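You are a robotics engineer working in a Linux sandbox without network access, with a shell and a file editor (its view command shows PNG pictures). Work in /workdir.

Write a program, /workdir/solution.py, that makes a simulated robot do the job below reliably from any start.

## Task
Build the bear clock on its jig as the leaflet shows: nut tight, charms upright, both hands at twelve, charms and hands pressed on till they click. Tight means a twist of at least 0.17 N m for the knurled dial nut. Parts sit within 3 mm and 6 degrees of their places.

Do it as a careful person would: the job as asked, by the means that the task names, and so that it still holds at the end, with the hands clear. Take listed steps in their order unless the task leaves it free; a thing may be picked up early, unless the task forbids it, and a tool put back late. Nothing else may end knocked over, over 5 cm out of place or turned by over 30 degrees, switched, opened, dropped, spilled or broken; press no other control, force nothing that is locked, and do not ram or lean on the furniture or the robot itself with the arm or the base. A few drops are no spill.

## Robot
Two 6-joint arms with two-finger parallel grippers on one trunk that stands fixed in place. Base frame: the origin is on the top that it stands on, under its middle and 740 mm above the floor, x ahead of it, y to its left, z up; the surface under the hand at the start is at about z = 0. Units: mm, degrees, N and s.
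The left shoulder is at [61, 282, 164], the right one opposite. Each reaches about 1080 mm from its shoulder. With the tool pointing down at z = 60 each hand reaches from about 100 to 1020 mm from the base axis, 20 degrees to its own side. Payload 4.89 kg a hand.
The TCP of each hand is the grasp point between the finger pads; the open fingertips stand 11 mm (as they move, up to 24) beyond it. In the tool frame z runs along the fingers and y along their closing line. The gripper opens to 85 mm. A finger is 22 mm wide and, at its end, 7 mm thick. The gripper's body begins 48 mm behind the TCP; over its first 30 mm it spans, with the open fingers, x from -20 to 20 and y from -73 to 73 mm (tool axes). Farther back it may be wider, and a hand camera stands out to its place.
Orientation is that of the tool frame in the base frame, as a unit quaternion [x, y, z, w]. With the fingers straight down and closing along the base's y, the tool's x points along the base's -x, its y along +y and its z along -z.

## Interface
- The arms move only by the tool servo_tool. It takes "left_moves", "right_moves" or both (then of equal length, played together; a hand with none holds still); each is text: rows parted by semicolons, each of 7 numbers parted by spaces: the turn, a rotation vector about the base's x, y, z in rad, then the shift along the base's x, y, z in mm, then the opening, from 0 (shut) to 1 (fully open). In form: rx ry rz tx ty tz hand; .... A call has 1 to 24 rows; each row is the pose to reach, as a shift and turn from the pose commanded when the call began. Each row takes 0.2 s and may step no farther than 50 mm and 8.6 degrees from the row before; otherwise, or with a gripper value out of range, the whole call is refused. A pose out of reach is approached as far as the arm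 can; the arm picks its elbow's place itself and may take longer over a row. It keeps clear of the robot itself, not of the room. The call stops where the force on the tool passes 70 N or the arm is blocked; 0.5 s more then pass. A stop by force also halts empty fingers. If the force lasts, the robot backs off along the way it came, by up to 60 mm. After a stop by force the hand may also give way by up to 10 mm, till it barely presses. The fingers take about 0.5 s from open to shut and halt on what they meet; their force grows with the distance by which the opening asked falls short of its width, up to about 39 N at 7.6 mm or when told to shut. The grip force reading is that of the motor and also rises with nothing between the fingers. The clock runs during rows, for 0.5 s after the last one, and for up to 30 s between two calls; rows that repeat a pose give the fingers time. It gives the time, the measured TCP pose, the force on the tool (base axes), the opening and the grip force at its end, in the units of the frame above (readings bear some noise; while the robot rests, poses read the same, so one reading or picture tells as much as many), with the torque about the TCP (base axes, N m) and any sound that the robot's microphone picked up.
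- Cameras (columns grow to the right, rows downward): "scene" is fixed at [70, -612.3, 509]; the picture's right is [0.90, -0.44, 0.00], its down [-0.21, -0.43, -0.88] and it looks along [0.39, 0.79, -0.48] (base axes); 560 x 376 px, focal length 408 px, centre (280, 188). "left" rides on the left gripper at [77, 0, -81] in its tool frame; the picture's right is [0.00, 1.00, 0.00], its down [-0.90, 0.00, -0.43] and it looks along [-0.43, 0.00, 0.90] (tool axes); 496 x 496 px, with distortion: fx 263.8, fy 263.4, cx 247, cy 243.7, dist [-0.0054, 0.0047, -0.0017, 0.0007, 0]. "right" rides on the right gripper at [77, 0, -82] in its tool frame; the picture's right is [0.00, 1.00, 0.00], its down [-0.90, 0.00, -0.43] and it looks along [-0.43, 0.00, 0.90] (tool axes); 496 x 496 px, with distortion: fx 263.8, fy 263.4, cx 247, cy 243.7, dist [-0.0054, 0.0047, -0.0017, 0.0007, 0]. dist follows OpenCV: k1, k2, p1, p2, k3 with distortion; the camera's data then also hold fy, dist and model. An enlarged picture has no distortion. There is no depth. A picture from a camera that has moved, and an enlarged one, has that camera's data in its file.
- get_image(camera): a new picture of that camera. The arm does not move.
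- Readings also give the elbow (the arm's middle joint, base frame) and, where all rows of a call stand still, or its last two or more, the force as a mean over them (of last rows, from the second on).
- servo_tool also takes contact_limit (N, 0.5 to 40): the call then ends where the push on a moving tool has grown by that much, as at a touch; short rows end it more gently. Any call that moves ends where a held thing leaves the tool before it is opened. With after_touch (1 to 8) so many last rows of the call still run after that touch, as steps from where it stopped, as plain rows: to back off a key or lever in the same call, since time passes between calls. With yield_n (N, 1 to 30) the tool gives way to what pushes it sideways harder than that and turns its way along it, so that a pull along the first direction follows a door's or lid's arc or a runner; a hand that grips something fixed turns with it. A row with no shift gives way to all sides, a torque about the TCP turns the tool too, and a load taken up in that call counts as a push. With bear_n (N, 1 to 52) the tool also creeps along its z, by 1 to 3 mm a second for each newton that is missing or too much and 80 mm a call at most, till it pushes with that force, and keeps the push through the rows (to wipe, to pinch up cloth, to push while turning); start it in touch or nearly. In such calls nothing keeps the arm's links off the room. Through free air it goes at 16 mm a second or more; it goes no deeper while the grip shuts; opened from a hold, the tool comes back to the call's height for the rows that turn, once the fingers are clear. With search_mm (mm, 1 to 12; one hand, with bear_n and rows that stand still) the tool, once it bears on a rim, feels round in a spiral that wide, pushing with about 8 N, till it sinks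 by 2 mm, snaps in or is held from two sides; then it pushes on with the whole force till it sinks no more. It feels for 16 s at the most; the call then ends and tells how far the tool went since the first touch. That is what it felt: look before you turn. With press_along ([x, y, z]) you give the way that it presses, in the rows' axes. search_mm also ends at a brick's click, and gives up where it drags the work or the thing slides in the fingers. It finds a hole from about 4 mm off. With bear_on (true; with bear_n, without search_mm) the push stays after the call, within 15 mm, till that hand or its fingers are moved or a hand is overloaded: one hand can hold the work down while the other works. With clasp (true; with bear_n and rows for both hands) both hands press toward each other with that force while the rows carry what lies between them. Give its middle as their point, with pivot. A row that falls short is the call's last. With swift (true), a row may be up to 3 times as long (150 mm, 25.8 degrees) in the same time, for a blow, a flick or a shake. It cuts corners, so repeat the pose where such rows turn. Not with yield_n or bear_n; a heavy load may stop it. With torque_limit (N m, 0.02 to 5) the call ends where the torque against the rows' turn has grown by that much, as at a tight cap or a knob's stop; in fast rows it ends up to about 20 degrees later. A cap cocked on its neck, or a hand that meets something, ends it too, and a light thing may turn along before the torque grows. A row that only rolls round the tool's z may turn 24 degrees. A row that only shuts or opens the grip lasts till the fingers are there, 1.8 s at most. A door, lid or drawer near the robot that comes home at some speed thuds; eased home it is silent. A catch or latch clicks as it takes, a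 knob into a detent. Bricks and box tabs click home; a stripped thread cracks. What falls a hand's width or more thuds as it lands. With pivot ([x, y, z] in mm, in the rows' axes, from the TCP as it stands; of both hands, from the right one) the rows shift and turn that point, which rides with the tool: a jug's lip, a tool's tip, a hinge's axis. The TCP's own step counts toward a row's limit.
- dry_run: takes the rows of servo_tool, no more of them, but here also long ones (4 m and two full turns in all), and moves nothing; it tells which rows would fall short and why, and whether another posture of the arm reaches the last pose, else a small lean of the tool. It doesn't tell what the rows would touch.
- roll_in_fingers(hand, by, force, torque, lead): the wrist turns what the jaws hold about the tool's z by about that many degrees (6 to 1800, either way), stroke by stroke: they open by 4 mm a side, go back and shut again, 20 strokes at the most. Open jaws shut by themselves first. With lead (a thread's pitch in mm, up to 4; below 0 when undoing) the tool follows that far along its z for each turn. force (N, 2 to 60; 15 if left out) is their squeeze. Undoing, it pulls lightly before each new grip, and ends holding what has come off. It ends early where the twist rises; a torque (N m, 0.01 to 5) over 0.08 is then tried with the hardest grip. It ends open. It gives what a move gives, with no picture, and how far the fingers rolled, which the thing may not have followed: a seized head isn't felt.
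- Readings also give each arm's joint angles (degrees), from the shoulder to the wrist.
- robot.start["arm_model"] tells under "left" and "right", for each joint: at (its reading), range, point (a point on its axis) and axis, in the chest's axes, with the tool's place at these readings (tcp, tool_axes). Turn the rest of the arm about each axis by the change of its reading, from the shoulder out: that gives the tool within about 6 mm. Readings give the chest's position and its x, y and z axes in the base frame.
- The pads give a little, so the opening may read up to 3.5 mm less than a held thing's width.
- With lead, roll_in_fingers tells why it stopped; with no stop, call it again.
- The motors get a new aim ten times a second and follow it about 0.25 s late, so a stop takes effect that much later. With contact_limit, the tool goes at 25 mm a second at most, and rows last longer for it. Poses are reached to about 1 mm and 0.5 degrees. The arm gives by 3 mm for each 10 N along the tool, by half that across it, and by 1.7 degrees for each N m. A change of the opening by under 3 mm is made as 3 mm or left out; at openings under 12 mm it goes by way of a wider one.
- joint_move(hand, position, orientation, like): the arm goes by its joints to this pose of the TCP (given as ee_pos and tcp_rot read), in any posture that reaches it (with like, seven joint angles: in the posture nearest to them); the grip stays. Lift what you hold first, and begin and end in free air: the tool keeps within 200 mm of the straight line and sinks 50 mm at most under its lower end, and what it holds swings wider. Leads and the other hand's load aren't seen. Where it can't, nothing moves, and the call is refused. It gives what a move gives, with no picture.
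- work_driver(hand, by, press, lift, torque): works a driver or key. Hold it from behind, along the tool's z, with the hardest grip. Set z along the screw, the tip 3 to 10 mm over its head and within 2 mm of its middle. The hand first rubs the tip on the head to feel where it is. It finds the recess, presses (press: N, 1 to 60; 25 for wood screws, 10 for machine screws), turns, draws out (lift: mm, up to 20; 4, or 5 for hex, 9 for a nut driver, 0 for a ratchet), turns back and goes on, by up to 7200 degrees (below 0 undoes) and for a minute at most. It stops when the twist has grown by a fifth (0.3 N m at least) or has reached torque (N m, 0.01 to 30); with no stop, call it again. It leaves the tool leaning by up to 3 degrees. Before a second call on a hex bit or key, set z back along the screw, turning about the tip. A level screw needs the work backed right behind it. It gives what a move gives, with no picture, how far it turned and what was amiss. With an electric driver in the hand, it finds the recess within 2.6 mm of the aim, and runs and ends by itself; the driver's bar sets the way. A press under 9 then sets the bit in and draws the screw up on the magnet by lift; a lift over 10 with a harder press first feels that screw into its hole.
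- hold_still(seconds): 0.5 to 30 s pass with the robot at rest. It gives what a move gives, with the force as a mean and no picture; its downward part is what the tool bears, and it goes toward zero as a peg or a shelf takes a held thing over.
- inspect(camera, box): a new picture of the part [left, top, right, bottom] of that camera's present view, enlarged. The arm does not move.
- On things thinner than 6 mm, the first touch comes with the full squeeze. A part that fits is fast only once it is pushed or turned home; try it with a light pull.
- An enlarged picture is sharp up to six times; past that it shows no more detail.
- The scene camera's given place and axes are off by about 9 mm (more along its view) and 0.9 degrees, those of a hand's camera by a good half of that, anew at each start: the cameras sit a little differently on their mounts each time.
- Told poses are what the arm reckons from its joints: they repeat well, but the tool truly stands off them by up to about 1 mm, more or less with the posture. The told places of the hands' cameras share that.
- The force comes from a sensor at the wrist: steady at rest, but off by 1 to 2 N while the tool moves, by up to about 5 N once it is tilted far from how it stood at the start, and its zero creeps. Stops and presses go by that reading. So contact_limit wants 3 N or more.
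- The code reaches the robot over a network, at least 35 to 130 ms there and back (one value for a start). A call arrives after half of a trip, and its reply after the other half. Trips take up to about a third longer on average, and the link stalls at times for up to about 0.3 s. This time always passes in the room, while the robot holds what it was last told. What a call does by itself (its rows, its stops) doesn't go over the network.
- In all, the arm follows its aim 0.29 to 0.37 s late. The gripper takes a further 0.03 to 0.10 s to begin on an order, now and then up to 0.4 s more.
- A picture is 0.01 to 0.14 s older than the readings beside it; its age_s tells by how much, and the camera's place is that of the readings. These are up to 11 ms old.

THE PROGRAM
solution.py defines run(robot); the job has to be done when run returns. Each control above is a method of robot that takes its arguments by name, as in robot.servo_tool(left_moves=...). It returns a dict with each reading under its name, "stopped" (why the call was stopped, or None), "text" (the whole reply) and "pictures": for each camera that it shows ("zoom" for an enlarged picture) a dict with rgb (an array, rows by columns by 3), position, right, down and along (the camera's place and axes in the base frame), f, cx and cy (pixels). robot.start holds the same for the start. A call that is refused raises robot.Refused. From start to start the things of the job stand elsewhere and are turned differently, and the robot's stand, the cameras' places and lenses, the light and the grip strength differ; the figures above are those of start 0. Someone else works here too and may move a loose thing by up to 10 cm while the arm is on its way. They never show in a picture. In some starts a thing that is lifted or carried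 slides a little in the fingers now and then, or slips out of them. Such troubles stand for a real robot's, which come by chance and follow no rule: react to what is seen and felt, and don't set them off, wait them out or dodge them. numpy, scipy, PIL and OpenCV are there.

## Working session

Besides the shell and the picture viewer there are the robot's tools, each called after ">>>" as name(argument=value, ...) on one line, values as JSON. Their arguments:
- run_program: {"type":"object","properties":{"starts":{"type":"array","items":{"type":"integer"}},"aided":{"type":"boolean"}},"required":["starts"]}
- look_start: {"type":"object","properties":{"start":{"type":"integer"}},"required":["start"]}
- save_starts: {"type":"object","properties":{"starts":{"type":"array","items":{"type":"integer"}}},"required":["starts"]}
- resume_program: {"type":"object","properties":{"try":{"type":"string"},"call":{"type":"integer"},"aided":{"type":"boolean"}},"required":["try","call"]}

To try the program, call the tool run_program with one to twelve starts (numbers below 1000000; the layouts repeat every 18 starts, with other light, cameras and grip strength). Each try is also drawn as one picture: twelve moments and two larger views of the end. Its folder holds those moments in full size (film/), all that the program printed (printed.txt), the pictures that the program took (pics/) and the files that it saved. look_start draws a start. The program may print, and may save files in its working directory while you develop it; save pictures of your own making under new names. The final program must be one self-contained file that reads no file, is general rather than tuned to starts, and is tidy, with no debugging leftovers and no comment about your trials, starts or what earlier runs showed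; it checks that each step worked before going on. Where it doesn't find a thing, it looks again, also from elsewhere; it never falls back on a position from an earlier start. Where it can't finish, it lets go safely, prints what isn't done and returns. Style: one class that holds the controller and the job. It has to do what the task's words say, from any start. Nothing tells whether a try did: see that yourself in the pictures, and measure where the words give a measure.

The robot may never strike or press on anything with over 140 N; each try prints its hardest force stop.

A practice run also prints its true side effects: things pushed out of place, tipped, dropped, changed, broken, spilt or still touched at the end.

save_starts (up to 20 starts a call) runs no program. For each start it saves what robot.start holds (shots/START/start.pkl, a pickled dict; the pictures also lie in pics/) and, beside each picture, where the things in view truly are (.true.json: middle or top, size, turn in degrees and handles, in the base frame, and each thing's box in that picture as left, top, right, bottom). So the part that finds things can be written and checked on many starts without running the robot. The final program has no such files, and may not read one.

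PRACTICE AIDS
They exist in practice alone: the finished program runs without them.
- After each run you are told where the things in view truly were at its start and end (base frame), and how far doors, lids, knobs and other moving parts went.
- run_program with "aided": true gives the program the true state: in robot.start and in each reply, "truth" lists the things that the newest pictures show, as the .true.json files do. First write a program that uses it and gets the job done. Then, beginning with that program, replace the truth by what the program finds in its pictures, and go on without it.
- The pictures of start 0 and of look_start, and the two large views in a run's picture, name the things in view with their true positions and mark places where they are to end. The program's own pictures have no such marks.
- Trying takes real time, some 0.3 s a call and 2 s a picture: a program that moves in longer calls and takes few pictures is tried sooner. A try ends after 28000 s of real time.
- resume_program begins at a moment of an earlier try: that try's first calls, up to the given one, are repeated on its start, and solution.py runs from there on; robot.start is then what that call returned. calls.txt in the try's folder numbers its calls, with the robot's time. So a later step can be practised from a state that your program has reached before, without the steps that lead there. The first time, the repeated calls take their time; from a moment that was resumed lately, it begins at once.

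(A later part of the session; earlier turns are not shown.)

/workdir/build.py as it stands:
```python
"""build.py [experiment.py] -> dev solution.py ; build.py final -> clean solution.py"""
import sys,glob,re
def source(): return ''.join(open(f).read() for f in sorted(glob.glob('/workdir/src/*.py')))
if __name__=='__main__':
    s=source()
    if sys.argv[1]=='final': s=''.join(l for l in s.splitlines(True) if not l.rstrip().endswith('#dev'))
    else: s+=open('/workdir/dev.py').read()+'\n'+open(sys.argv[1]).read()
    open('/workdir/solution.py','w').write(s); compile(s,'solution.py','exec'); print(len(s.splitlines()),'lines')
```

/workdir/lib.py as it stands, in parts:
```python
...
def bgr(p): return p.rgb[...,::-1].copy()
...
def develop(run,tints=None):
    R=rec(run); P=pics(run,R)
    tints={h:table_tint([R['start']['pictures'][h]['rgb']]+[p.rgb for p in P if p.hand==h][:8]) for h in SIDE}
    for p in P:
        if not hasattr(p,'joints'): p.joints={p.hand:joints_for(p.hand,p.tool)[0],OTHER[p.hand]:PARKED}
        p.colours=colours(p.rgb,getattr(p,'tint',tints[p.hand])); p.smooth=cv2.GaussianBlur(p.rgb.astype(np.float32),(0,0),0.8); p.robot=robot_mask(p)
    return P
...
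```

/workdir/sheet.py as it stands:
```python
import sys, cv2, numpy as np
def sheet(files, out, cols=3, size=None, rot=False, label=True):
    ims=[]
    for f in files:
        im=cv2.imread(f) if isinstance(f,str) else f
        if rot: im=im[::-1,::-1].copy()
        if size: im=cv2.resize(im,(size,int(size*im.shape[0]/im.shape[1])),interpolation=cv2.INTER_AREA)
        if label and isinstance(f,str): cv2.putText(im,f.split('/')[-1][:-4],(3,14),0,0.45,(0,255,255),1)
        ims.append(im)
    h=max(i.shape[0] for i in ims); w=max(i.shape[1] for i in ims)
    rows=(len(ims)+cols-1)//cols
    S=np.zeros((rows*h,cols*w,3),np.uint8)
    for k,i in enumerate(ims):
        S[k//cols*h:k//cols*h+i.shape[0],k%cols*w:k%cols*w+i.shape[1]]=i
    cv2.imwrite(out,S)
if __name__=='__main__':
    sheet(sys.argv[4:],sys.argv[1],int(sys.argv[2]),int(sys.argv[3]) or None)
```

>>> run_program(starts=[18,19,21,22,24,25,26,27,28,31,34,35])

```text
start 18: the program ran to its end; ended at 43 s after 26 calls; force stops 0; side effects: none; picture: runs/018_start18/film.png
truly, at the start (base frame, mm): clock movement middle [503.0, 72.0, 27.0], turned -174.0 degrees; bear dial middle [260.0, 584.0, 65.0], turned -55.0 degrees; knurled dial nut middle [498.0, -43.0, 5.0], turned 157.0 degrees; pegged bear middle [317.0, 94.0, 10.0], turned 116.0 degrees; pegged bear middle [265.0, 8.0, 16.0], turned -95.0 degrees; pegged bear middle [255.0, -47.0, 16.0], turned -107.0 degrees; pegged bear middle [245.0, -102.0, 16.0], turned -94.0 degrees; pegged heart middle [173.0, -59.0, 9.0], turned -31.0 degrees; pegged heart middle [546.0, 238.0, 9.0], turned 2.0 degrees; pegged heart middle [508.0, 159.0, 9.0], turned 92.0 degrees; pegged heart middle [140.0, 166.0, 9.0], turned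 -167.0 degrees; pegged star middle [274.0, -219.0, 9.0], turned -91.0 degrees; pegged star middle [436.0, 261.0, 9.0], turned 62.0 degrees; pegged star middle [178.0, 59.0, 9.0], turned 38.0 degrees; pegged star middle [324.0, -203.0, 9.0], turned -162.0 degrees; hour hand middle [641.0, -63.0, 5.0], turned -159.0 degrees
truly, at the end (base frame, mm): clock movement middle [503.0, 72.0, 27.0], turned -174.0 degrees; bear dial middle [260.0, 584.0, 65.0], turned -55.0 degrees; knurled dial nut middle [498.0, -43.0, 5.0], turned 157.0 degrees; pegged bear middle [317.0, 94.0, 10.0], turned 116.0 degrees; pegged bear middle [265.0, 8.0, 16.0], turned -95.0 degrees; pegged bear middle [255.0, -47.0, 16.0], turned -107.0 degrees; pegged bear middle [245.0, -102.0, 16.0], turned -94.0 degrees; pegged heart middle [173.0, -59.0, 9.0], turned -31.0 degrees; pegged heart middle [546.0, 238.0, 9.0], turned 2.0 degrees; pegged heart middle [508.0, 159.0, 9.0], turned 92.0 degrees; pegged heart middle [140.0, 166.0, 9.0], turned -167.0 degrees; pegged star middle [274.0, -219.0, 9.0], turned -91.0 degrees; pegged star middle [436.0, 261.0, 9.0], turned 62.0 degrees; pegged star middle [178.0, 59.0, 9.0], turned 38.0 degrees; pegged star middle [324.0, -203.0, 9.0], turned -162.0 degrees; hour hand middle [641.0, -63.0, 5.0], turned -159.0 degrees
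no layout
cpu 7 s

start 19: the program ran to its end; ended at 39 s after 25 calls; force stops 0; side effects: none; picture: runs/018_start19/film.png
truly, at the start (base frame, mm): clock movement middle [576.0, -38.0, 27.0], turned -69.0 degrees; bear dial middle [269.0, 533.0, 65.0], turned -85.0 degrees; knurled dial nut middle [460.0, 188.0, 5.0], turned 64.0 degrees; pegged bear middle [298.0, 128.0, 9.0], turned -156.0 degrees; pegged bear middle [230.0, 13.0, 16.0], turned -85.0 degrees; pegged bear middle [230.0, -43.0, 16.0], turned -97.0 degrees; pegged bear middle [230.0, -99.0, 16.0], turned -84.0 degrees; pegged heart middle [552.0, 273.0, 9.0], turned -31.0 degrees; pegged star middle [292.0, -186.0, 9.0], turned 87.0 degrees; pegged star middle [340.0, -213.0, 9.0], turned 97.0 degrees; pegged star middle [488.0, 270.0, 9.0], turned -9.0 degrees; pegged star middle [427.0, 135.0, 9.0], turned -115.0 degrees; hour hand middle [476.0, 27.0, 5.0], turned 43.0 degrees; minute hand middle [497.0, -157.0, 6.0], turned 127.0 degrees; leaflet middle [704.0, 230.0, 133.0], turned -90.0 degrees; thumb nut middle [435.0, -280.0, 7.0], turned -90.0 degrees
truly, at the end (base frame, mm): clock movement middle [576.0, -38.0, 27.0], turned -69.0 degrees; bear dial middle [269.0, 533.0, 65.0], turned -85.0 degrees; knurled dial nut middle [460.0, 188.0, 5.0], turned 64.0 degrees; pegged bear middle [298.0, 128.0, 9.0], turned -156.0 degrees; pegged bear middle [230.0, 13.0, 16.0], turned -85.0 degrees; pegged bear middle [230.0, -43.0, 16.0], turned -97.0 degrees; pegged bear middle [230.0, -99.0, 16.0], turned -84.0 degrees; pegged heart middle [552.0, 273.0, 9.0], turned -31.0 degrees; pegged heart middle [75.0, 112.0, 9.0], turned 131.0 degrees; pegged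 heart middle [159.0, -27.0, 9.0], turned -61.0 degrees; pegged heart middle [118.0, 27.0, 9.0], turned 173.0 degrees; pegged star middle [292.0, -186.0, 9.0], turned 87.0 degrees; pegged star middle [340.0, -213.0, 9.0], turned 97.0 degrees; pegged star middle [488.0, 270.0, 9.0], turned -9.0 degrees; pegged star middle [427.0, 135.0, 9.0], turned -115.0 degrees; hour hand middle [476.0, 27.0, 5.0], turned 43.0 degrees
no layout
cpu 7 s

start 21: the program ran to its end; ended at 46 s after 27 calls; force stops 0; side effects: none; picture: runs/018_start21/film.png
truly, at the start (base frame, mm): clock movement middle [582.0, -278.0, 27.0], turned 148.0 degrees; bear dial middle [496.0, 447.0, 5.0], turned 141.0 degrees; knurled dial nut middle [433.0, -30.0, 5.0], turned -98.0 degrees; pegged bear middle [96.0, 96.0, 9.0], turned -20.0 degrees; pegged bear middle [233.0, -104.0, 16.0], turned -84.0 degrees; pegged bear middle [235.0, -160.0, 16.0], turned -95.0 degrees; pegged bear middle [240.0, -253.0, 10.0], turned -4.0 degrees; pegged heart middle [93.0, -37.0, 9.0], turned -152.0 degrees; pegged heart middle [426.0, 148.0, 8.0], turned 31.0 degrees; pegged heart middle [500.0, 217.0, 9.0], turned -42.0 degrees; pegged heart middle [322.0, -259.0, 9.0], turned -142.0 degrees; pegged star middle [469.0, 50.0, 9.0], turned -84.0 degrees; pegged star middle [555.0, -68.0, 9.0], turned -32.0 degrees; pegged star middle [127.0, -124.0, 9.0], turned 130.0 degrees; pegged star middle [265.0, -6.0, 8.0], turned 36.0 degrees; hour hand middle [490.0, -53.0, 5.0], turned 38.0 degrees
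truly, at the end (base frame, mm): clock movement middle [582.0, -278.0, 27.0], turned 148.0 degrees; bear dial middle [496.0, 447.0, 5.0], turned 141.0 degrees; knurled dial nut middle [433.0, -30.0, 5.0], turned -98.0 degrees; pegged bear middle [96.0, 96.0, 9.0], turned -20.0 degrees; pegged bear middle [233.0, -104.0, 16.0], turned -84.0 degrees; pegged bear middle [235.0, -160.0, 16.0], turned -95.0 degrees; pegged bear middle [240.0, -253.0, 10.0], turned -4.0 degrees; pegged heart middle [93.0, -37.0, 9.0], turned -152.0 degrees; pegged heart middle [426.0, 148.0, 8.0], turned 31.0 degrees; pegged heart middle [500.0, 217.0, 9.0], turned -42.0 degrees; pegged heart middle [322.0, -259.0, 9.0], turned -142.0 degrees; pegged star middle [469.0, 50.0, 9.0], turned -84.0 degrees; pegged star middle [555.0, -68.0, 9.0], turned -32.0 degrees; pegged star middle [127.0, -124.0, 9.0], turned 130.0 degrees; pegged star middle [265.0, -6.0, 8.0], turned 36.0 degrees; hour hand middle [490.0, -53.0, 5.0], turned 38.0 degrees
no layout
cpu 6 s

start 22: the program ran to its end; ended at 38 s after 25 calls; force stops 0; side effects: none; picture: runs/018_start22/film.png
truly, at the start (base frame, mm): clock movement middle [537.0, 124.0, 27.0], turned 107.0 degrees; bear dial middle [232.0, 639.0, 65.0], turned -90.0 degrees; knurled dial nut middle [424.0, 83.0, 5.0], turned 0.0 degrees; pegged bear middle [77.0, 179.0, 9.0], turned -16.0 degrees; pegged bear middle [133.0, 198.0, 9.0], turned -60.0 degrees; pegged bear middle [230.0, 57.0, 16.0], turned -97.0 degrees; pegged bear middle [108.0, 11.0, 9.0], turned -104.0 degrees; pegged heart middle [316.0, 211.0, 9.0], turned -4.0 degrees; pegged heart middle [234.0, -86.0, 9.0], turned 43.0 degrees; pegged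 star middle [454.0, 162.0, 9.0], turned -88.0 degrees; pegged star middle [495.0, 247.0, 9.0], turned 132.0 degrees; pegged star middle [175.0, 343.0, 8.0], turned 45.0 degrees; pegged star middle [261.0, 208.0, 10.0], turned -147.0 degrees; hour hand middle [441.0, 41.0, 5.0], turned -80.0 degrees; minute hand middle [444.0, -89.0, 6.0], turned -32.0 degrees; leaflet middle [673.0, 399.0, 133.0], turned -91.0 degrees
truly, at the end (base frame, mm): clock movement middle [537.0, 124.0, 27.0], turned 107.0 degrees; bear dial middle [232.0, 639.0, 65.0], turned -90.0 degrees; knurled dial nut middle [424.0, 83.0, 5.0], turned 0.0 degrees; pegged bear middle [77.0, 179.0, 9.0], turned -16.0 degrees; pegged bear middle [133.0, 198.0, 9.0], turned -60.0 degrees; pegged bear middle [230.0, 57.0, 16.0], turned -97.0 degrees; pegged bear middle [108.0, 11.0, 9.0], turned -104.0 degrees; pegged heart middle [65.0, 70.0, 9.0], turned 157.0 degrees; pegged heart middle [316.0, 211.0, 9.0], turned -4.0 degrees; pegged heart middle [125.0, 84.0, 9.0], turned 138.0 degrees; pegged heart middle [234.0, -86.0, 9.0], turned 43.0 degrees; pegged star middle [454.0, 162.0, 9.0], turned -88.0 degrees; pegged star middle [495.0, 247.0, 9.0], turned 132.0 degrees; pegged star middle [175.0, 343.0, 8.0], turned 45.0 degrees; pegged star middle [261.0, 208.0, 10.0], turned -147.0 degrees; hour hand middle [441.0, 41.0, 5.0], turned -80.0 degrees
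no layout
cpu 7 s

start 24: the program ran to its end; ended at 40 s after 25 calls; force stops 0; side effects: none; picture: runs/018_start24/film.png
truly, at the start (base frame, mm): clock movement middle [449.0, 711.0, 27.0], turned -132.0 degrees; bear dial middle [319.0, 1053.0, 65.0], turned -80.0 degrees; knurled dial nut middle [425.0, 622.0, 5.0], turned -57.0 degrees; pegged bear middle [155.0, 676.0, 9.0], turned 30.0 degrees; pegged bear middle [88.0, 581.0, 9.0], turned -19.0 degrees; pegged bear middle [141.0, 509.0, 10.0], turned -149.0 degrees; pegged heart middle [534.0, 485.0, 9.0], turned -2.0 degrees; pegged heart middle [414.0, 525.0, 9.0], turned 158.0 degrees; pegged heart middle [481.0, 439.0, 9.0], turned 150.0 degrees; pegged heart middle [281.0, 337.0, 9.0], turned -79.0 degrees; pegged star middle [432.0, 835.0, 9.0], turned -108.0 degrees; pegged star middle [429.0, 341.0, 9.0], turned -53.0 degrees; pegged star middle [354.0, 561.0, 9.0], turned -65.0 degrees; pegged star middle [367.0, 656.0, 9.0], turned 94.0 degrees; hour hand middle [507.0, 527.0, 5.0], turned -77.0 degrees; minute hand middle [412.0, 454.0, 6.0], turned 177.0 degrees
truly, at the end (base frame, mm): clock movement middle [449.0, 711.0, 27.0], turned -132.0 degrees; bear dial middle [319.0, 1053.0, 65.0], turned -80.0 degrees; knurled dial nut middle [425.0, 622.0, 5.0], turned -57.0 degrees; pegged bear middle [155.0, 676.0, 9.0], turned 30.0 degrees; pegged bear middle [88.0, 581.0, 9.0], turned -19.0 degrees; pegged bear middle [141.0, 509.0, 10.0], turned -149.0 degrees; pegged bear middle [193.0, 404.0, 9.0], turned -73.0 degrees; pegged heart middle [534.0, 485.0, 9.0], turned -2.0 degrees; pegged heart middle [414.0, 525.0, 9.0], turned 158.0 degrees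; pegged heart middle [481.0, 439.0, 9.0], turned 150.0 degrees; pegged star middle [432.0, 835.0, 9.0], turned -108.0 degrees; pegged star middle [429.0, 341.0, 9.0], turned -53.0 degrees; pegged star middle [354.0, 561.0, 9.0], turned -65.0 degrees; pegged star middle [367.0, 656.0, 9.0], turned 94.0 degrees; hour hand middle [507.0, 527.0, 5.0], turned -77.0 degrees; minute hand middle [412.0, 454.0, 6.0], turned 177.0 degrees
no layout
cpu 7 s

start 25: the program ran to its end; ended at 45 s after 26 calls; force stops 0; side effects: none; picture: runs/018_start25/film.png
truly, at the start (base frame, mm): clock movement middle [270.0, 241.0, 27.0], turned -91.0 degrees; bear dial middle [149.0, 1027.0, 65.0], turned -65.0 degrees; knurled dial nut middle [411.0, 532.0, 5.0], turned 64.0 degrees; pegged bear middle [83.0, 670.0, 9.0], turned -35.0 degrees; pegged bear middle [180.0, 407.0, 16.0], turned -97.0 degrees; pegged bear middle [180.0, 351.0, 16.0], turned -84.0 degrees; pegged heart middle [169.0, 275.0, 9.0], turned 20.0 degrees; pegged heart middle [487.0, 475.0, 9.0], turned -86.0 degrees; pegged star middle [459.0, 426.0, 8.0], turned -27.0 degrees; pegged star middle [351.0, 545.0, 9.0], turned -159.0 degrees; pegged star middle [438.0, 679.0, 9.0], turned 80.0 degrees; pegged star middle [433.0, 622.0, 9.0], turned -102.0 degrees; hour hand middle [470.0, 417.0, 5.0], turned -48.0 degrees; minute hand middle [499.0, 330.0, 6.0], turned 132.0 degrees; leaflet middle [649.0, -160.0, 133.0], turned -90.0 degrees; wooden block middle [150.0, 1028.0, 30.0], turned -65.0 degrees
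truly, at the end (base frame, mm): clock movement middle [270.0, 241.0, 27.0], turned -91.0 degrees; bear dial middle [149.0, 1027.0, 65.0], turned -65.0 degrees; knurled dial nut middle [411.0, 532.0, 5.0], turned 64.0 degrees; pegged bear middle [83.0, 670.0, 9.0], turned -35.0 degrees; pegged bear middle [180.0, 463.0, 16.0], turned -85.0 degrees; pegged bear middle [180.0, 407.0, 16.0], turned -97.0 degrees; pegged bear middle [180.0, 351.0, 16.0], turned -84.0 degrees; pegged heart middle [117.0, 521.0, 9.0], turned 63.0 degrees; pegged heart middle [169.0, 275.0, 9.0], turned 20.0 degrees; pegged heart middle [487.0, 475.0, 9.0], turned -86.0 degrees; pegged heart middle [30.0, 538.0, 9.0], turned -114.0 degrees; pegged star middle [459.0, 426.0, 8.0], turned -27.0 degrees; pegged star middle [351.0, 545.0, 9.0], turned -159.0 degrees; pegged star middle [438.0, 679.0, 9.0], turned 80.0 degrees; pegged star middle [433.0, 622.0, 9.0], turned -102.0 degrees; hour hand middle [470.0, 417.0, 5.0], turned -48.0 degrees
no layout
cpu 8 s

start 26: the program ran to its end; ended at 46 s after 26 calls; force stops 0; side effects: none; picture: runs/018_start26/film.png
truly, at the start (base frame, mm): clock movement middle [450.0, 169.0, 27.0], turned -87.0 degrees; bear dial middle [277.0, 615.0, 46.0], turned -83.0 degrees; knurled dial nut middle [476.0, 82.0, 5.0], turned -106.0 degrees; pegged bear middle [170.0, 197.0, 9.0], turned -14.0 degrees; pegged bear middle [113.0, 176.0, 9.0], turned 142.0 degrees; pegged bear middle [97.0, 103.0, 9.0], turned 42.0 degrees; pegged bear middle [153.0, -24.0, 9.0], turned -13.0 degrees; pegged heart middle [302.0, 237.0, 8.0], turned 37.0 degrees; pegged heart middle [435.0, 329.0, 9.0], turned 2.0 degrees; pegged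 heart middle [86.0, -42.0, 9.0], turned -85.0 degrees; pegged heart middle [421.0, 78.0, 9.0], turned -19.0 degrees; pegged star middle [540.0, 139.0, 9.0], turned 94.0 degrees; pegged star middle [537.0, 33.0, 9.0], turned 122.0 degrees; pegged star middle [500.0, 312.0, 9.0], turned -151.0 degrees; pegged star middle [359.0, 217.0, 9.0], turned 47.0 degrees; hour hand middle [451.0, 23.0, 5.0], turned -79.0 degrees
truly, at the end (base frame, mm): clock movement middle [450.0, 169.0, 27.0], turned -87.0 degrees; bear dial middle [277.0, 615.0, 46.0], turned -83.0 degrees; knurled dial nut middle [476.0, 82.0, 5.0], turned -106.0 degrees; pegged bear middle [170.0, 197.0, 9.0], turned -14.0 degrees; pegged bear middle [113.0, 176.0, 9.0], turned 142.0 degrees; pegged bear middle [97.0, 103.0, 9.0], turned 42.0 degrees; pegged bear middle [153.0, -24.0, 9.0], turned -13.0 degrees; pegged heart middle [302.0, 237.0, 8.0], turned 37.0 degrees; pegged heart middle [435.0, 329.0, 9.0], turned 2.0 degrees; pegged heart middle [86.0, -42.0, 9.0], turned -85.0 degrees; pegged heart middle [421.0, 78.0, 9.0], turned -19.0 degrees; pegged star middle [540.0, 139.0, 9.0], turned 94.0 degrees; pegged star middle [537.0, 33.0, 9.0], turned 122.0 degrees; pegged star middle [500.0, 312.0, 9.0], turned -151.0 degrees; pegged star middle [359.0, 217.0, 9.0], turned 47.0 degrees; hour hand middle [451.0, 23.0, 5.0], turned -79.0 degrees
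no layout
cpu 5 s

start 27: the program ran to its end; ended at 38 s after 25 calls; force stops 0; side effects: none; picture: runs/018_start27/film.png
truly, at the start (base frame, mm): clock movement middle [508.0, 372.0, 27.0], turned -9.0 degrees; bear dial middle [246.0, 606.0, 65.0], turned -78.0 degrees; knurled dial nut middle [409.0, 151.0, 5.0], turned 164.0 degrees; pegged bear middle [230.0, 169.0, 16.0], turned -90.0 degrees; pegged bear middle [97.0, 165.0, 9.0], turned 77.0 degrees; pegged bear middle [147.0, 101.0, 9.0], turned 3.0 degrees; pegged bear middle [89.0, -8.0, 9.0], turned -20.0 degrees; pegged heart middle [601.0, 102.0, 9.0], turned 177.0 degrees; pegged heart middle [272.0, -99.0, 9.0], turned 83.0 degrees; pegged heart middle [509.0, 243.0, 9.0], turned -32.0 degrees; pegged heart middle [512.0, 164.0, 9.0], turned -174.0 degrees; pegged star middle [132.0, -103.0, 9.0], turned -58.0 degrees; pegged star middle [454.0, 281.0, 9.0], turned 132.0 degrees; pegged star middle [506.0, 76.0, 9.0], turned -147.0 degrees; pegged star middle [151.0, 195.0, 9.0], turned -120.0 degrees; hour hand middle [432.0, 92.0, 5.0], turned 57.0 degrees
truly, at the end (base frame, mm): clock movement middle [508.0, 372.0, 27.0], turned -9.0 degrees; bear dial middle [246.0, 606.0, 65.0], turned -78.0 degrees; knurled dial nut middle [409.0, 151.0, 5.0], turned 164.0 degrees; pegged bear middle [230.0, 169.0, 16.0], turned -90.0 degrees; pegged bear middle [97.0, 165.0, 9.0], turned 77.0 degrees; pegged bear middle [147.0, 101.0, 9.0], turned 3.0 degrees; pegged bear middle [89.0, -8.0, 9.0], turned -20.0 degrees; pegged heart middle [601.0, 102.0, 9.0], turned 177.0 degrees; pegged heart middle [272.0, -99.0, 9.0], turned 83.0 degrees; pegged heart middle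 [509.0, 243.0, 9.0], turned -32.0 degrees; pegged heart middle [512.0, 164.0, 9.0], turned -174.0 degrees; pegged star middle [132.0, -103.0, 9.0], turned -58.0 degrees; pegged star middle [454.0, 281.0, 9.0], turned 132.0 degrees; pegged star middle [506.0, 76.0, 9.0], turned -147.0 degrees; pegged star middle [151.0, 195.0, 9.0], turned -120.0 degrees; hour hand middle [432.0, 92.0, 5.0], turned 57.0 degrees
no layout
cpu 7 s

start 28: the program ran to its end; ended at 40 s after 25 calls; force stops 0; side effects: none; picture: runs/018_start28/film.png
truly, at the start (base frame, mm): clock movement middle [557.0, 54.0, 27.0], turned -30.0 degrees; bear dial middle [350.0, 692.0, 65.0], turned -119.0 degrees; knurled dial nut middle [424.0, 152.0, 5.0], turned -75.0 degrees; pegged bear middle [258.0, 215.0, 9.0], turned 94.0 degrees; pegged bear middle [49.0, 177.0, 9.0], turned -154.0 degrees; pegged bear middle [230.0, 57.0, 16.0], turned -97.0 degrees; pegged bear middle [207.0, -95.0, 9.0], turned 156.0 degrees; pegged heart middle [425.0, 350.0, 9.0], turned -161.0 degrees; pegged heart middle [204.0, 231.0, 9.0], turned -52.0 degrees; pegged heart middle [359.0, 226.0, 9.0], turned 138.0 degrees; pegged heart middle [154.0, 213.0, 9.0], turned -174.0 degrees; pegged star middle [490.0, 289.0, 9.0], turned 161.0 degrees; pegged star middle [154.0, 90.0, 9.0], turned 12.0 degrees; pegged star middle [491.0, 219.0, 9.0], turned 148.0 degrees; pegged star middle [475.0, 110.0, 9.0], turned 33.0 degrees; hour hand middle [440.0, 18.0, 5.0], turned 68.0 degrees
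truly, at the end (base frame, mm): clock movement middle [557.0, 54.0, 27.0], turned -30.0 degrees; bear dial middle [350.0, 692.0, 65.0], turned -119.0 degrees; knurled dial nut middle [424.0, 152.0, 5.0], turned -75.0 degrees; pegged bear middle [258.0, 215.0, 9.0], turned 94.0 degrees; pegged bear middle [49.0, 177.0, 9.0], turned -154.0 degrees; pegged bear middle [230.0, 57.0, 16.0], turned -97.0 degrees; pegged bear middle [207.0, -95.0, 9.0], turned 156.0 degrees; pegged heart middle [425.0, 350.0, 9.0], turned -161.0 degrees; pegged heart middle [204.0, 231.0, 9.0], turned -52.0 degrees; pegged heart middle [359.0, 226.0, 9.0], turned 138.0 degrees; pegged heart middle [154.0, 213.0, 9.0], turned -174.0 degrees; pegged star middle [490.0, 289.0, 9.0], turned 161.0 degrees; pegged star middle [154.0, 90.0, 9.0], turned 12.0 degrees; pegged star middle [491.0, 219.0, 9.0], turned 148.0 degrees; pegged star middle [475.0, 110.0, 9.0], turned 33.0 degrees; hour hand middle [440.0, 18.0, 5.0], turned 68.0 degrees
no layout
cpu 7 s

start 31: the program ran to its end; ended at 41 s after 25 calls; force stops 0; side effects: none; picture: runs/018_start31/film.png
truly, at the start (base frame, mm): clock movement middle [494.0, 425.0, 27.0], turned 66.0 degrees; bear dial middle [304.0, 652.0, 65.0], turned -109.0 degrees; knurled dial nut middle [405.0, 101.0, 5.0], turned -127.0 degrees; pegged bear middle [76.0, 221.0, 9.0], turned 55.0 degrees; pegged bear middle [192.0, 37.0, 10.0], turned 114.0 degrees; pegged bear middle [276.0, -92.0, 9.0], turned -156.0 degrees; pegged heart middle [124.0, 4.0, 9.0], turned 149.0 degrees; pegged heart middle [179.0, 283.0, 9.0], turned 24.0 degrees; pegged heart middle [527.0, 176.0, 9.0], turned 48.0 degrees; pegged heart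 middle [363.0, 210.0, 8.0], turned 93.0 degrees; pegged star middle [151.0, 199.0, 9.0], turned -163.0 degrees; pegged star middle [499.0, 95.0, 9.0], turned 72.0 degrees; pegged star middle [419.0, 240.0, 9.0], turned -158.0 degrees; pegged star middle [438.0, 186.0, 9.0], turned -171.0 degrees; hour hand middle [427.0, -8.0, 5.0], turned -115.0 degrees; minute hand middle [511.0, -74.0, 6.0], turned 34.0 degrees
truly, at the end (base frame, mm): clock movement middle [494.0, 425.0, 27.0], turned 66.0 degrees; bear dial middle [304.0, 652.0, 65.0], turned -109.0 degrees; knurled dial nut middle [405.0, 101.0, 5.0], turned -127.0 degrees; pegged bear middle [133.0, 276.0, 9.0], turned -157.0 degrees; pegged bear middle [76.0, 221.0, 9.0], turned 55.0 degrees; pegged bear middle [192.0, 37.0, 10.0], turned 114.0 degrees; pegged bear middle [276.0, -92.0, 9.0], turned -156.0 degrees; pegged heart middle [124.0, 4.0, 9.0], turned 149.0 degrees; pegged heart middle [179.0, 283.0, 9.0], turned 24.0 degrees; pegged heart middle [527.0, 176.0, 9.0], turned 48.0 degrees; pegged heart middle [363.0, 210.0, 8.0], turned 93.0 degrees; pegged star middle [151.0, 199.0, 9.0], turned -163.0 degrees; pegged star middle [499.0, 95.0, 9.0], turned 72.0 degrees; pegged star middle [419.0, 240.0, 9.0], turned -158.0 degrees; pegged star middle [438.0, 186.0, 9.0], turned -171.0 degrees; hour hand middle [427.0, -8.0, 5.0], turned -115.0 degrees
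no layout
cpu 7 s

start 34: the program ran to its end; ended at 40 s after 25 calls; force stops 0; side effects: none; picture: runs/018_start34/film.png
truly, at the start (base frame, mm): clock movement middle [434.0, 63.0, 27.0], turned 160.0 degrees; bear dial middle [405.0, 558.0, 65.0], turned -84.0 degrees; knurled dial nut middle [568.0, 72.0, 5.0], turned -51.0 degrees; pegged bear middle [230.0, 69.0, 16.0], turned -90.0 degrees; pegged bear middle [230.0, 13.0, 16.0], turned -85.0 degrees; pegged bear middle [230.0, -43.0, 16.0], turned -97.0 degrees; pegged bear middle [347.0, -206.0, 9.0], turned 75.0 degrees; pegged heart middle [242.0, -192.0, 9.0], turned 158.0 degrees; pegged heart middle [336.0, 129.0, 9.0], turned -171.0 degrees; pegged heart middle [496.0, 180.0, 9.0], turned -116.0 degrees; pegged heart middle [266.0, 135.0, 9.0], turned -150.0 degrees; pegged star middle [470.0, -186.0, 9.0], turned 36.0 degrees; pegged star middle [524.0, 301.0, 9.0], turned -86.0 degrees; pegged star middle [511.0, 31.0, 9.0], turned -112.0 degrees; hour hand middle [580.0, 9.0, 5.0], turned -64.0 degrees; minute hand middle [473.0, -113.0, 6.0], turned -45.0 degrees
truly, at the end (base frame, mm): clock movement middle [434.0, 63.0, 27.0], turned 160.0 degrees; bear dial middle [405.0, 558.0, 65.0], turned -84.0 degrees; knurled dial nut middle [568.0, 72.0, 5.0], turned -51.0 degrees; pegged bear middle [230.0, 69.0, 16.0], turned -90.0 degrees; pegged bear middle [230.0, 13.0, 16.0], turned -85.0 degrees; pegged bear middle [230.0, -43.0, 16.0], turned -97.0 degrees; pegged bear middle [347.0, -206.0, 9.0], turned 75.0 degrees; pegged heart middle [242.0, -192.0, 9.0], turned 158.0 degrees; pegged heart middle [336.0, 129.0, 9.0], turned -171.0 degrees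; pegged heart middle [496.0, 180.0, 9.0], turned -116.0 degrees; pegged heart middle [266.0, 135.0, 9.0], turned -150.0 degrees; pegged star middle [470.0, -186.0, 9.0], turned 36.0 degrees; pegged star middle [524.0, 301.0, 9.0], turned -86.0 degrees; pegged star middle [511.0, 31.0, 9.0], turned -112.0 degrees; pegged star middle [185.0, 132.0, 9.0], turned -102.0 degrees; hour hand middle [580.0, 9.0, 5.0], turned -64.0 degrees
no layout
cpu 7 s

start 35: the program ran to its end; ended at 38 s after 25 calls; force stops 0; side effects: none; picture: runs/018_start35/film.png
truly, at the start (base frame, mm): clock movement middle [480.0, 359.0, 27.0], turned -103.0 degrees; bear dial middle [306.0, 594.0, 65.0], turned -124.0 degrees; knurled dial nut middle [521.0, 132.0, 5.0], turned -49.0 degrees; pegged bear middle [340.0, 228.0, 9.0], turned 57.0 degrees; pegged bear middle [230.0, 113.0, 16.0], turned -85.0 degrees; pegged bear middle [102.0, 213.0, 9.0], turned -107.0 degrees; pegged bear middle [230.0, 1.0, 16.0], turned -84.0 degrees; pegged heart middle [554.0, -19.0, 9.0], turned -100.0 degrees; pegged heart middle [284.0, 113.0, 16.0], turned -84.0 degrees; pegged heart middle [186.0, 334.0, 10.0], turned 36.0 degrees; pegged heart middle [261.0, 204.0, 10.0], turned 75.0 degrees; pegged star middle [273.0, -84.0, 9.0], turned -63.0 degrees; pegged star middle [431.0, 257.0, 12.0], turned -25.0 degrees; pegged star middle [514.0, 46.0, 9.0], turned -9.0 degrees; pegged star middle [115.0, 138.0, 9.0], turned -146.0 degrees; hour hand middle [436.0, 127.0, 5.0], turned -116.0 degrees
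truly, at the end (base frame, mm): clock movement middle [480.0, 359.0, 27.0], turned -103.0 degrees; bear dial middle [306.0, 594.0, 65.0], turned -124.0 degrees; knurled dial nut middle [521.0, 132.0, 5.0], turned -49.0 degrees; pegged bear middle [340.0, 228.0, 9.0], turned 57.0 degrees; pegged bear middle [230.0, 113.0, 16.0], turned -85.0 degrees; pegged bear middle [102.0, 213.0, 9.0], turned -107.0 degrees; pegged bear middle [230.0, 1.0, 16.0], turned -84.0 degrees; pegged heart middle [554.0, -19.0, 9.0], turned -100.0 degrees; pegged heart middle [284.0, 113.0, 16.0], turned -84.0 degrees; pegged heart middle [186.0, 334.0, 10.0], turned 36.0 degrees; pegged heart middle [261.0, 204.0, 10.0], turned 75.0 degrees; pegged star middle [273.0, -84.0, 9.0], turned -63.0 degrees; pegged star middle [431.0, 257.0, 12.0], turned -25.0 degrees; pegged star middle [514.0, 46.0, 9.0], turned -9.0 degrees; pegged star middle [115.0, 138.0, 9.0], turned -146.0 degrees; hour hand middle [436.0, 127.0, 5.0], turned -116.0 degrees
no layout
cpu 8 s
```

```bash
cd /workdir; for d in runs/018_*; do echo $d $(grep -v "====\|layout" $d/log.txt | cut -c13- | sed 's/np.float64//g; s/ 0.0 yaw/ yaw/g; s/ tilt 0.0//g' | tr '\n' ';'); done
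```

```text
runs/018_start18 jig 1.41;calibrated left 0.7 (305.1 258.9 yaw -0.5) [-1.82 -1.94 8.51];leaflet 0.67 (608.0 280.0 yaw -90.0);dial [(1.59), 0.0, 0.0] (258.9 581.6 67.3 yaw -55.3 tilt 0.1);block 0.0 (0.0 0.0 yaw 0.0);rack 1.05 (314.3 -30.9 yaw 79.9);
runs/018_start19 jig 1.35;calibrated left 0.63 (305.6 258.9 yaw -0.4) [-4.07 3.41 13.77];leaflet 0.68 (612.0 228.0 yaw -90.0);dial [(1.6), 0.0, 0.0] (267.4 532.7 69.0 yaw -85.5 tilt 0.4);block 0.0 (0.0 0.0 yaw 0.0);rack 1.22 (285.7 -16.8 yaw 90.0);
runs/018_start21 jig 1.28;calibrated left 0.68 (306.3 160.7 yaw 0.1) [ 3.21 -1.38 -1.97];leaflet 0.57 (592.0 172.0 yaw -90.0);dial [0.0, (1.42), (1.54)] (498.9 450.9 10.5 yaw 141.1 tilt 0.3);block 0.0 (0.0 0.0 yaw 0.0);rack 1.14 (291.2 -130.1 yaw 91.7);
runs/018_start22 jig 1.42;calibrated left 0.67 (305.8 359.9 yaw -0.2) [ 3.15 -4.05 -3.17];leaflet 0.72 (580.0 400.0 yaw -90.0);dial [(1.68), 0.0, 0.0] (230.4 639.6 69.5 yaw -90.2 tilt 0.2);block 0.0 (0.0 0.0 yaw 0.0);rack 1.26 (285.9 85.2 yaw 89.8);
runs/018_start24 jig 1.28;calibrated left 0.64 (253.9 811.0 yaw -0.1) [-1.6 -5.23 2.36];leaflet 0.69 (536.0 872.0 yaw -96.0);dial [(1.66), 0.0, 0.0] (315.0 1053.0 70.5 yaw -79.9 tilt 0.1);block 0.0 (0.0 0.0 yaw 0.0);rack 1.15 (233.7 535.7 yaw 90.0);
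runs/018_start25 jig 1.17;calibrated left 0.63 (254.1 709.6 yaw -0.1) [-2.14 -3.74 -7.69];leaflet 0.65 (508.0 776.0 yaw -90.0);dial [(1.6), 0.0, 0.0] (144.9 1025.4 69.5 yaw -65.2 tilt 0.2);block 0.0 (0.0 0.0 yaw 0.0);rack 0.97 (233.8 434.7 yaw 89.9);
runs/018_start26 jig 1.59;calibrated left 0.67 (305.4 360.4 yaw -0.1) [4.56 3.08 5.7 ];leaflet 0.69 (604.0 356.0 yaw -90.0);dial [(1.63), (1.63), 0.0] (275.3 615.5 51.3 yaw -83.7 tilt 19.9);block 0.77 (190.0 546.2 yaw 16.0);rack 1.41 (285.3 85.0 yaw 89.8);
runs/018_start27 jig 1.14;calibrated left 0.7 (306.8 360.4 yaw -0.1) [ 2.75 0.23 -6.89];leaflet 0.73 (592.0 416.0 yaw -84.0);dial [(1.55), (1.36), 0.0] (244.3 607.4 68.7 yaw -78.3 tilt 0.2);block 0.0 (0.0 0.0 yaw 0.0);rack 0.9 (287.6 85.4 yaw 90.1);
runs/018_start28 jig 1.06;calibrated left 0.64 (304.6 359.4 yaw 89.9) [ 3.81 1.61 -12.64];leaflet 0.71 (580.0 436.0 yaw -84.0);dial [(1.62), 0.0, 0.0] (346.7 693.1 69.7 yaw -118.9 tilt 0.2);block 0.0 (0.0 0.0 yaw 0.0);rack 0.94 (284.4 83.8 yaw 89.8);
runs/018_start31 jig 1.53;calibrated left 0.69 (304.8 359.8 yaw -0.1) [0.05 3.71 2.46];leaflet 0.7 (588.0 408.0 yaw -96.0);dial [(1.7), 0.0, 0.0] (300.4 653.4 68.8 yaw -109.3 tilt 0.7);block 0.0 (0.0 0.0 yaw 0.0);rack 1.26 (285.2 85.0 yaw 89.8);
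runs/018_start34 jig 1.33;calibrated left 0.7 (305.4 260.5 yaw -0.2) [ 3.62 -4.35 -0.48];leaflet 0.65 (564.0 328.0 yaw -90.0);dial [(1.76), (0.95), 0.0] (402.1 558.3 70.5 yaw -84.3 tilt 0.2);block 0.0 (0.0 0.0 yaw 0.0);rack 1.2 (285.3 -14.8 yaw 90.0);
runs/018_start35 jig 1.12;calibrated left 0.68 (304.3 358.7 yaw 0.0) [ 6.66 -5.46 -3.14];leaflet 0.71 (584.0 392.0 yaw -82.0);dial [(1.72), 0.0, 0.0] (303.0 594.5 69.6 yaw -124.2);block 0.0 (0.0 0.0 yaw 0.0);rack 1.08 (284.5 83.2 yaw 89.9);
```

```bash
cd /workdir; cat > t_hue.py <<'E'
from lib import *
def ab(p,blur=0):
    c=p.colours
    return np.exp(c[...,0]+0.2)-1, 1-np.exp(-c[...,1]-0.25)
ims=[]
for s,i in ((18,11),(21,10),(25,11),(28,11)):
    p=develop(f'018_start{s}')[i]; a,b=ab(p)
    d=a-1.33*b
    ims.append(np.vstack([bgr(p),cv2.applyColorMap(np.clip(128+d*500,0,255).astype(np.uint8),cv2.COLORMAP_TURBO)]))
cv2.imwrite('tmp/a.png',cv2.resize(np.hstack(ims),None,fx=0.8,fy=0.8,interpolation=cv2.INTER_AREA))
E
python3 t_hue.py
```

```text
(no output)
```

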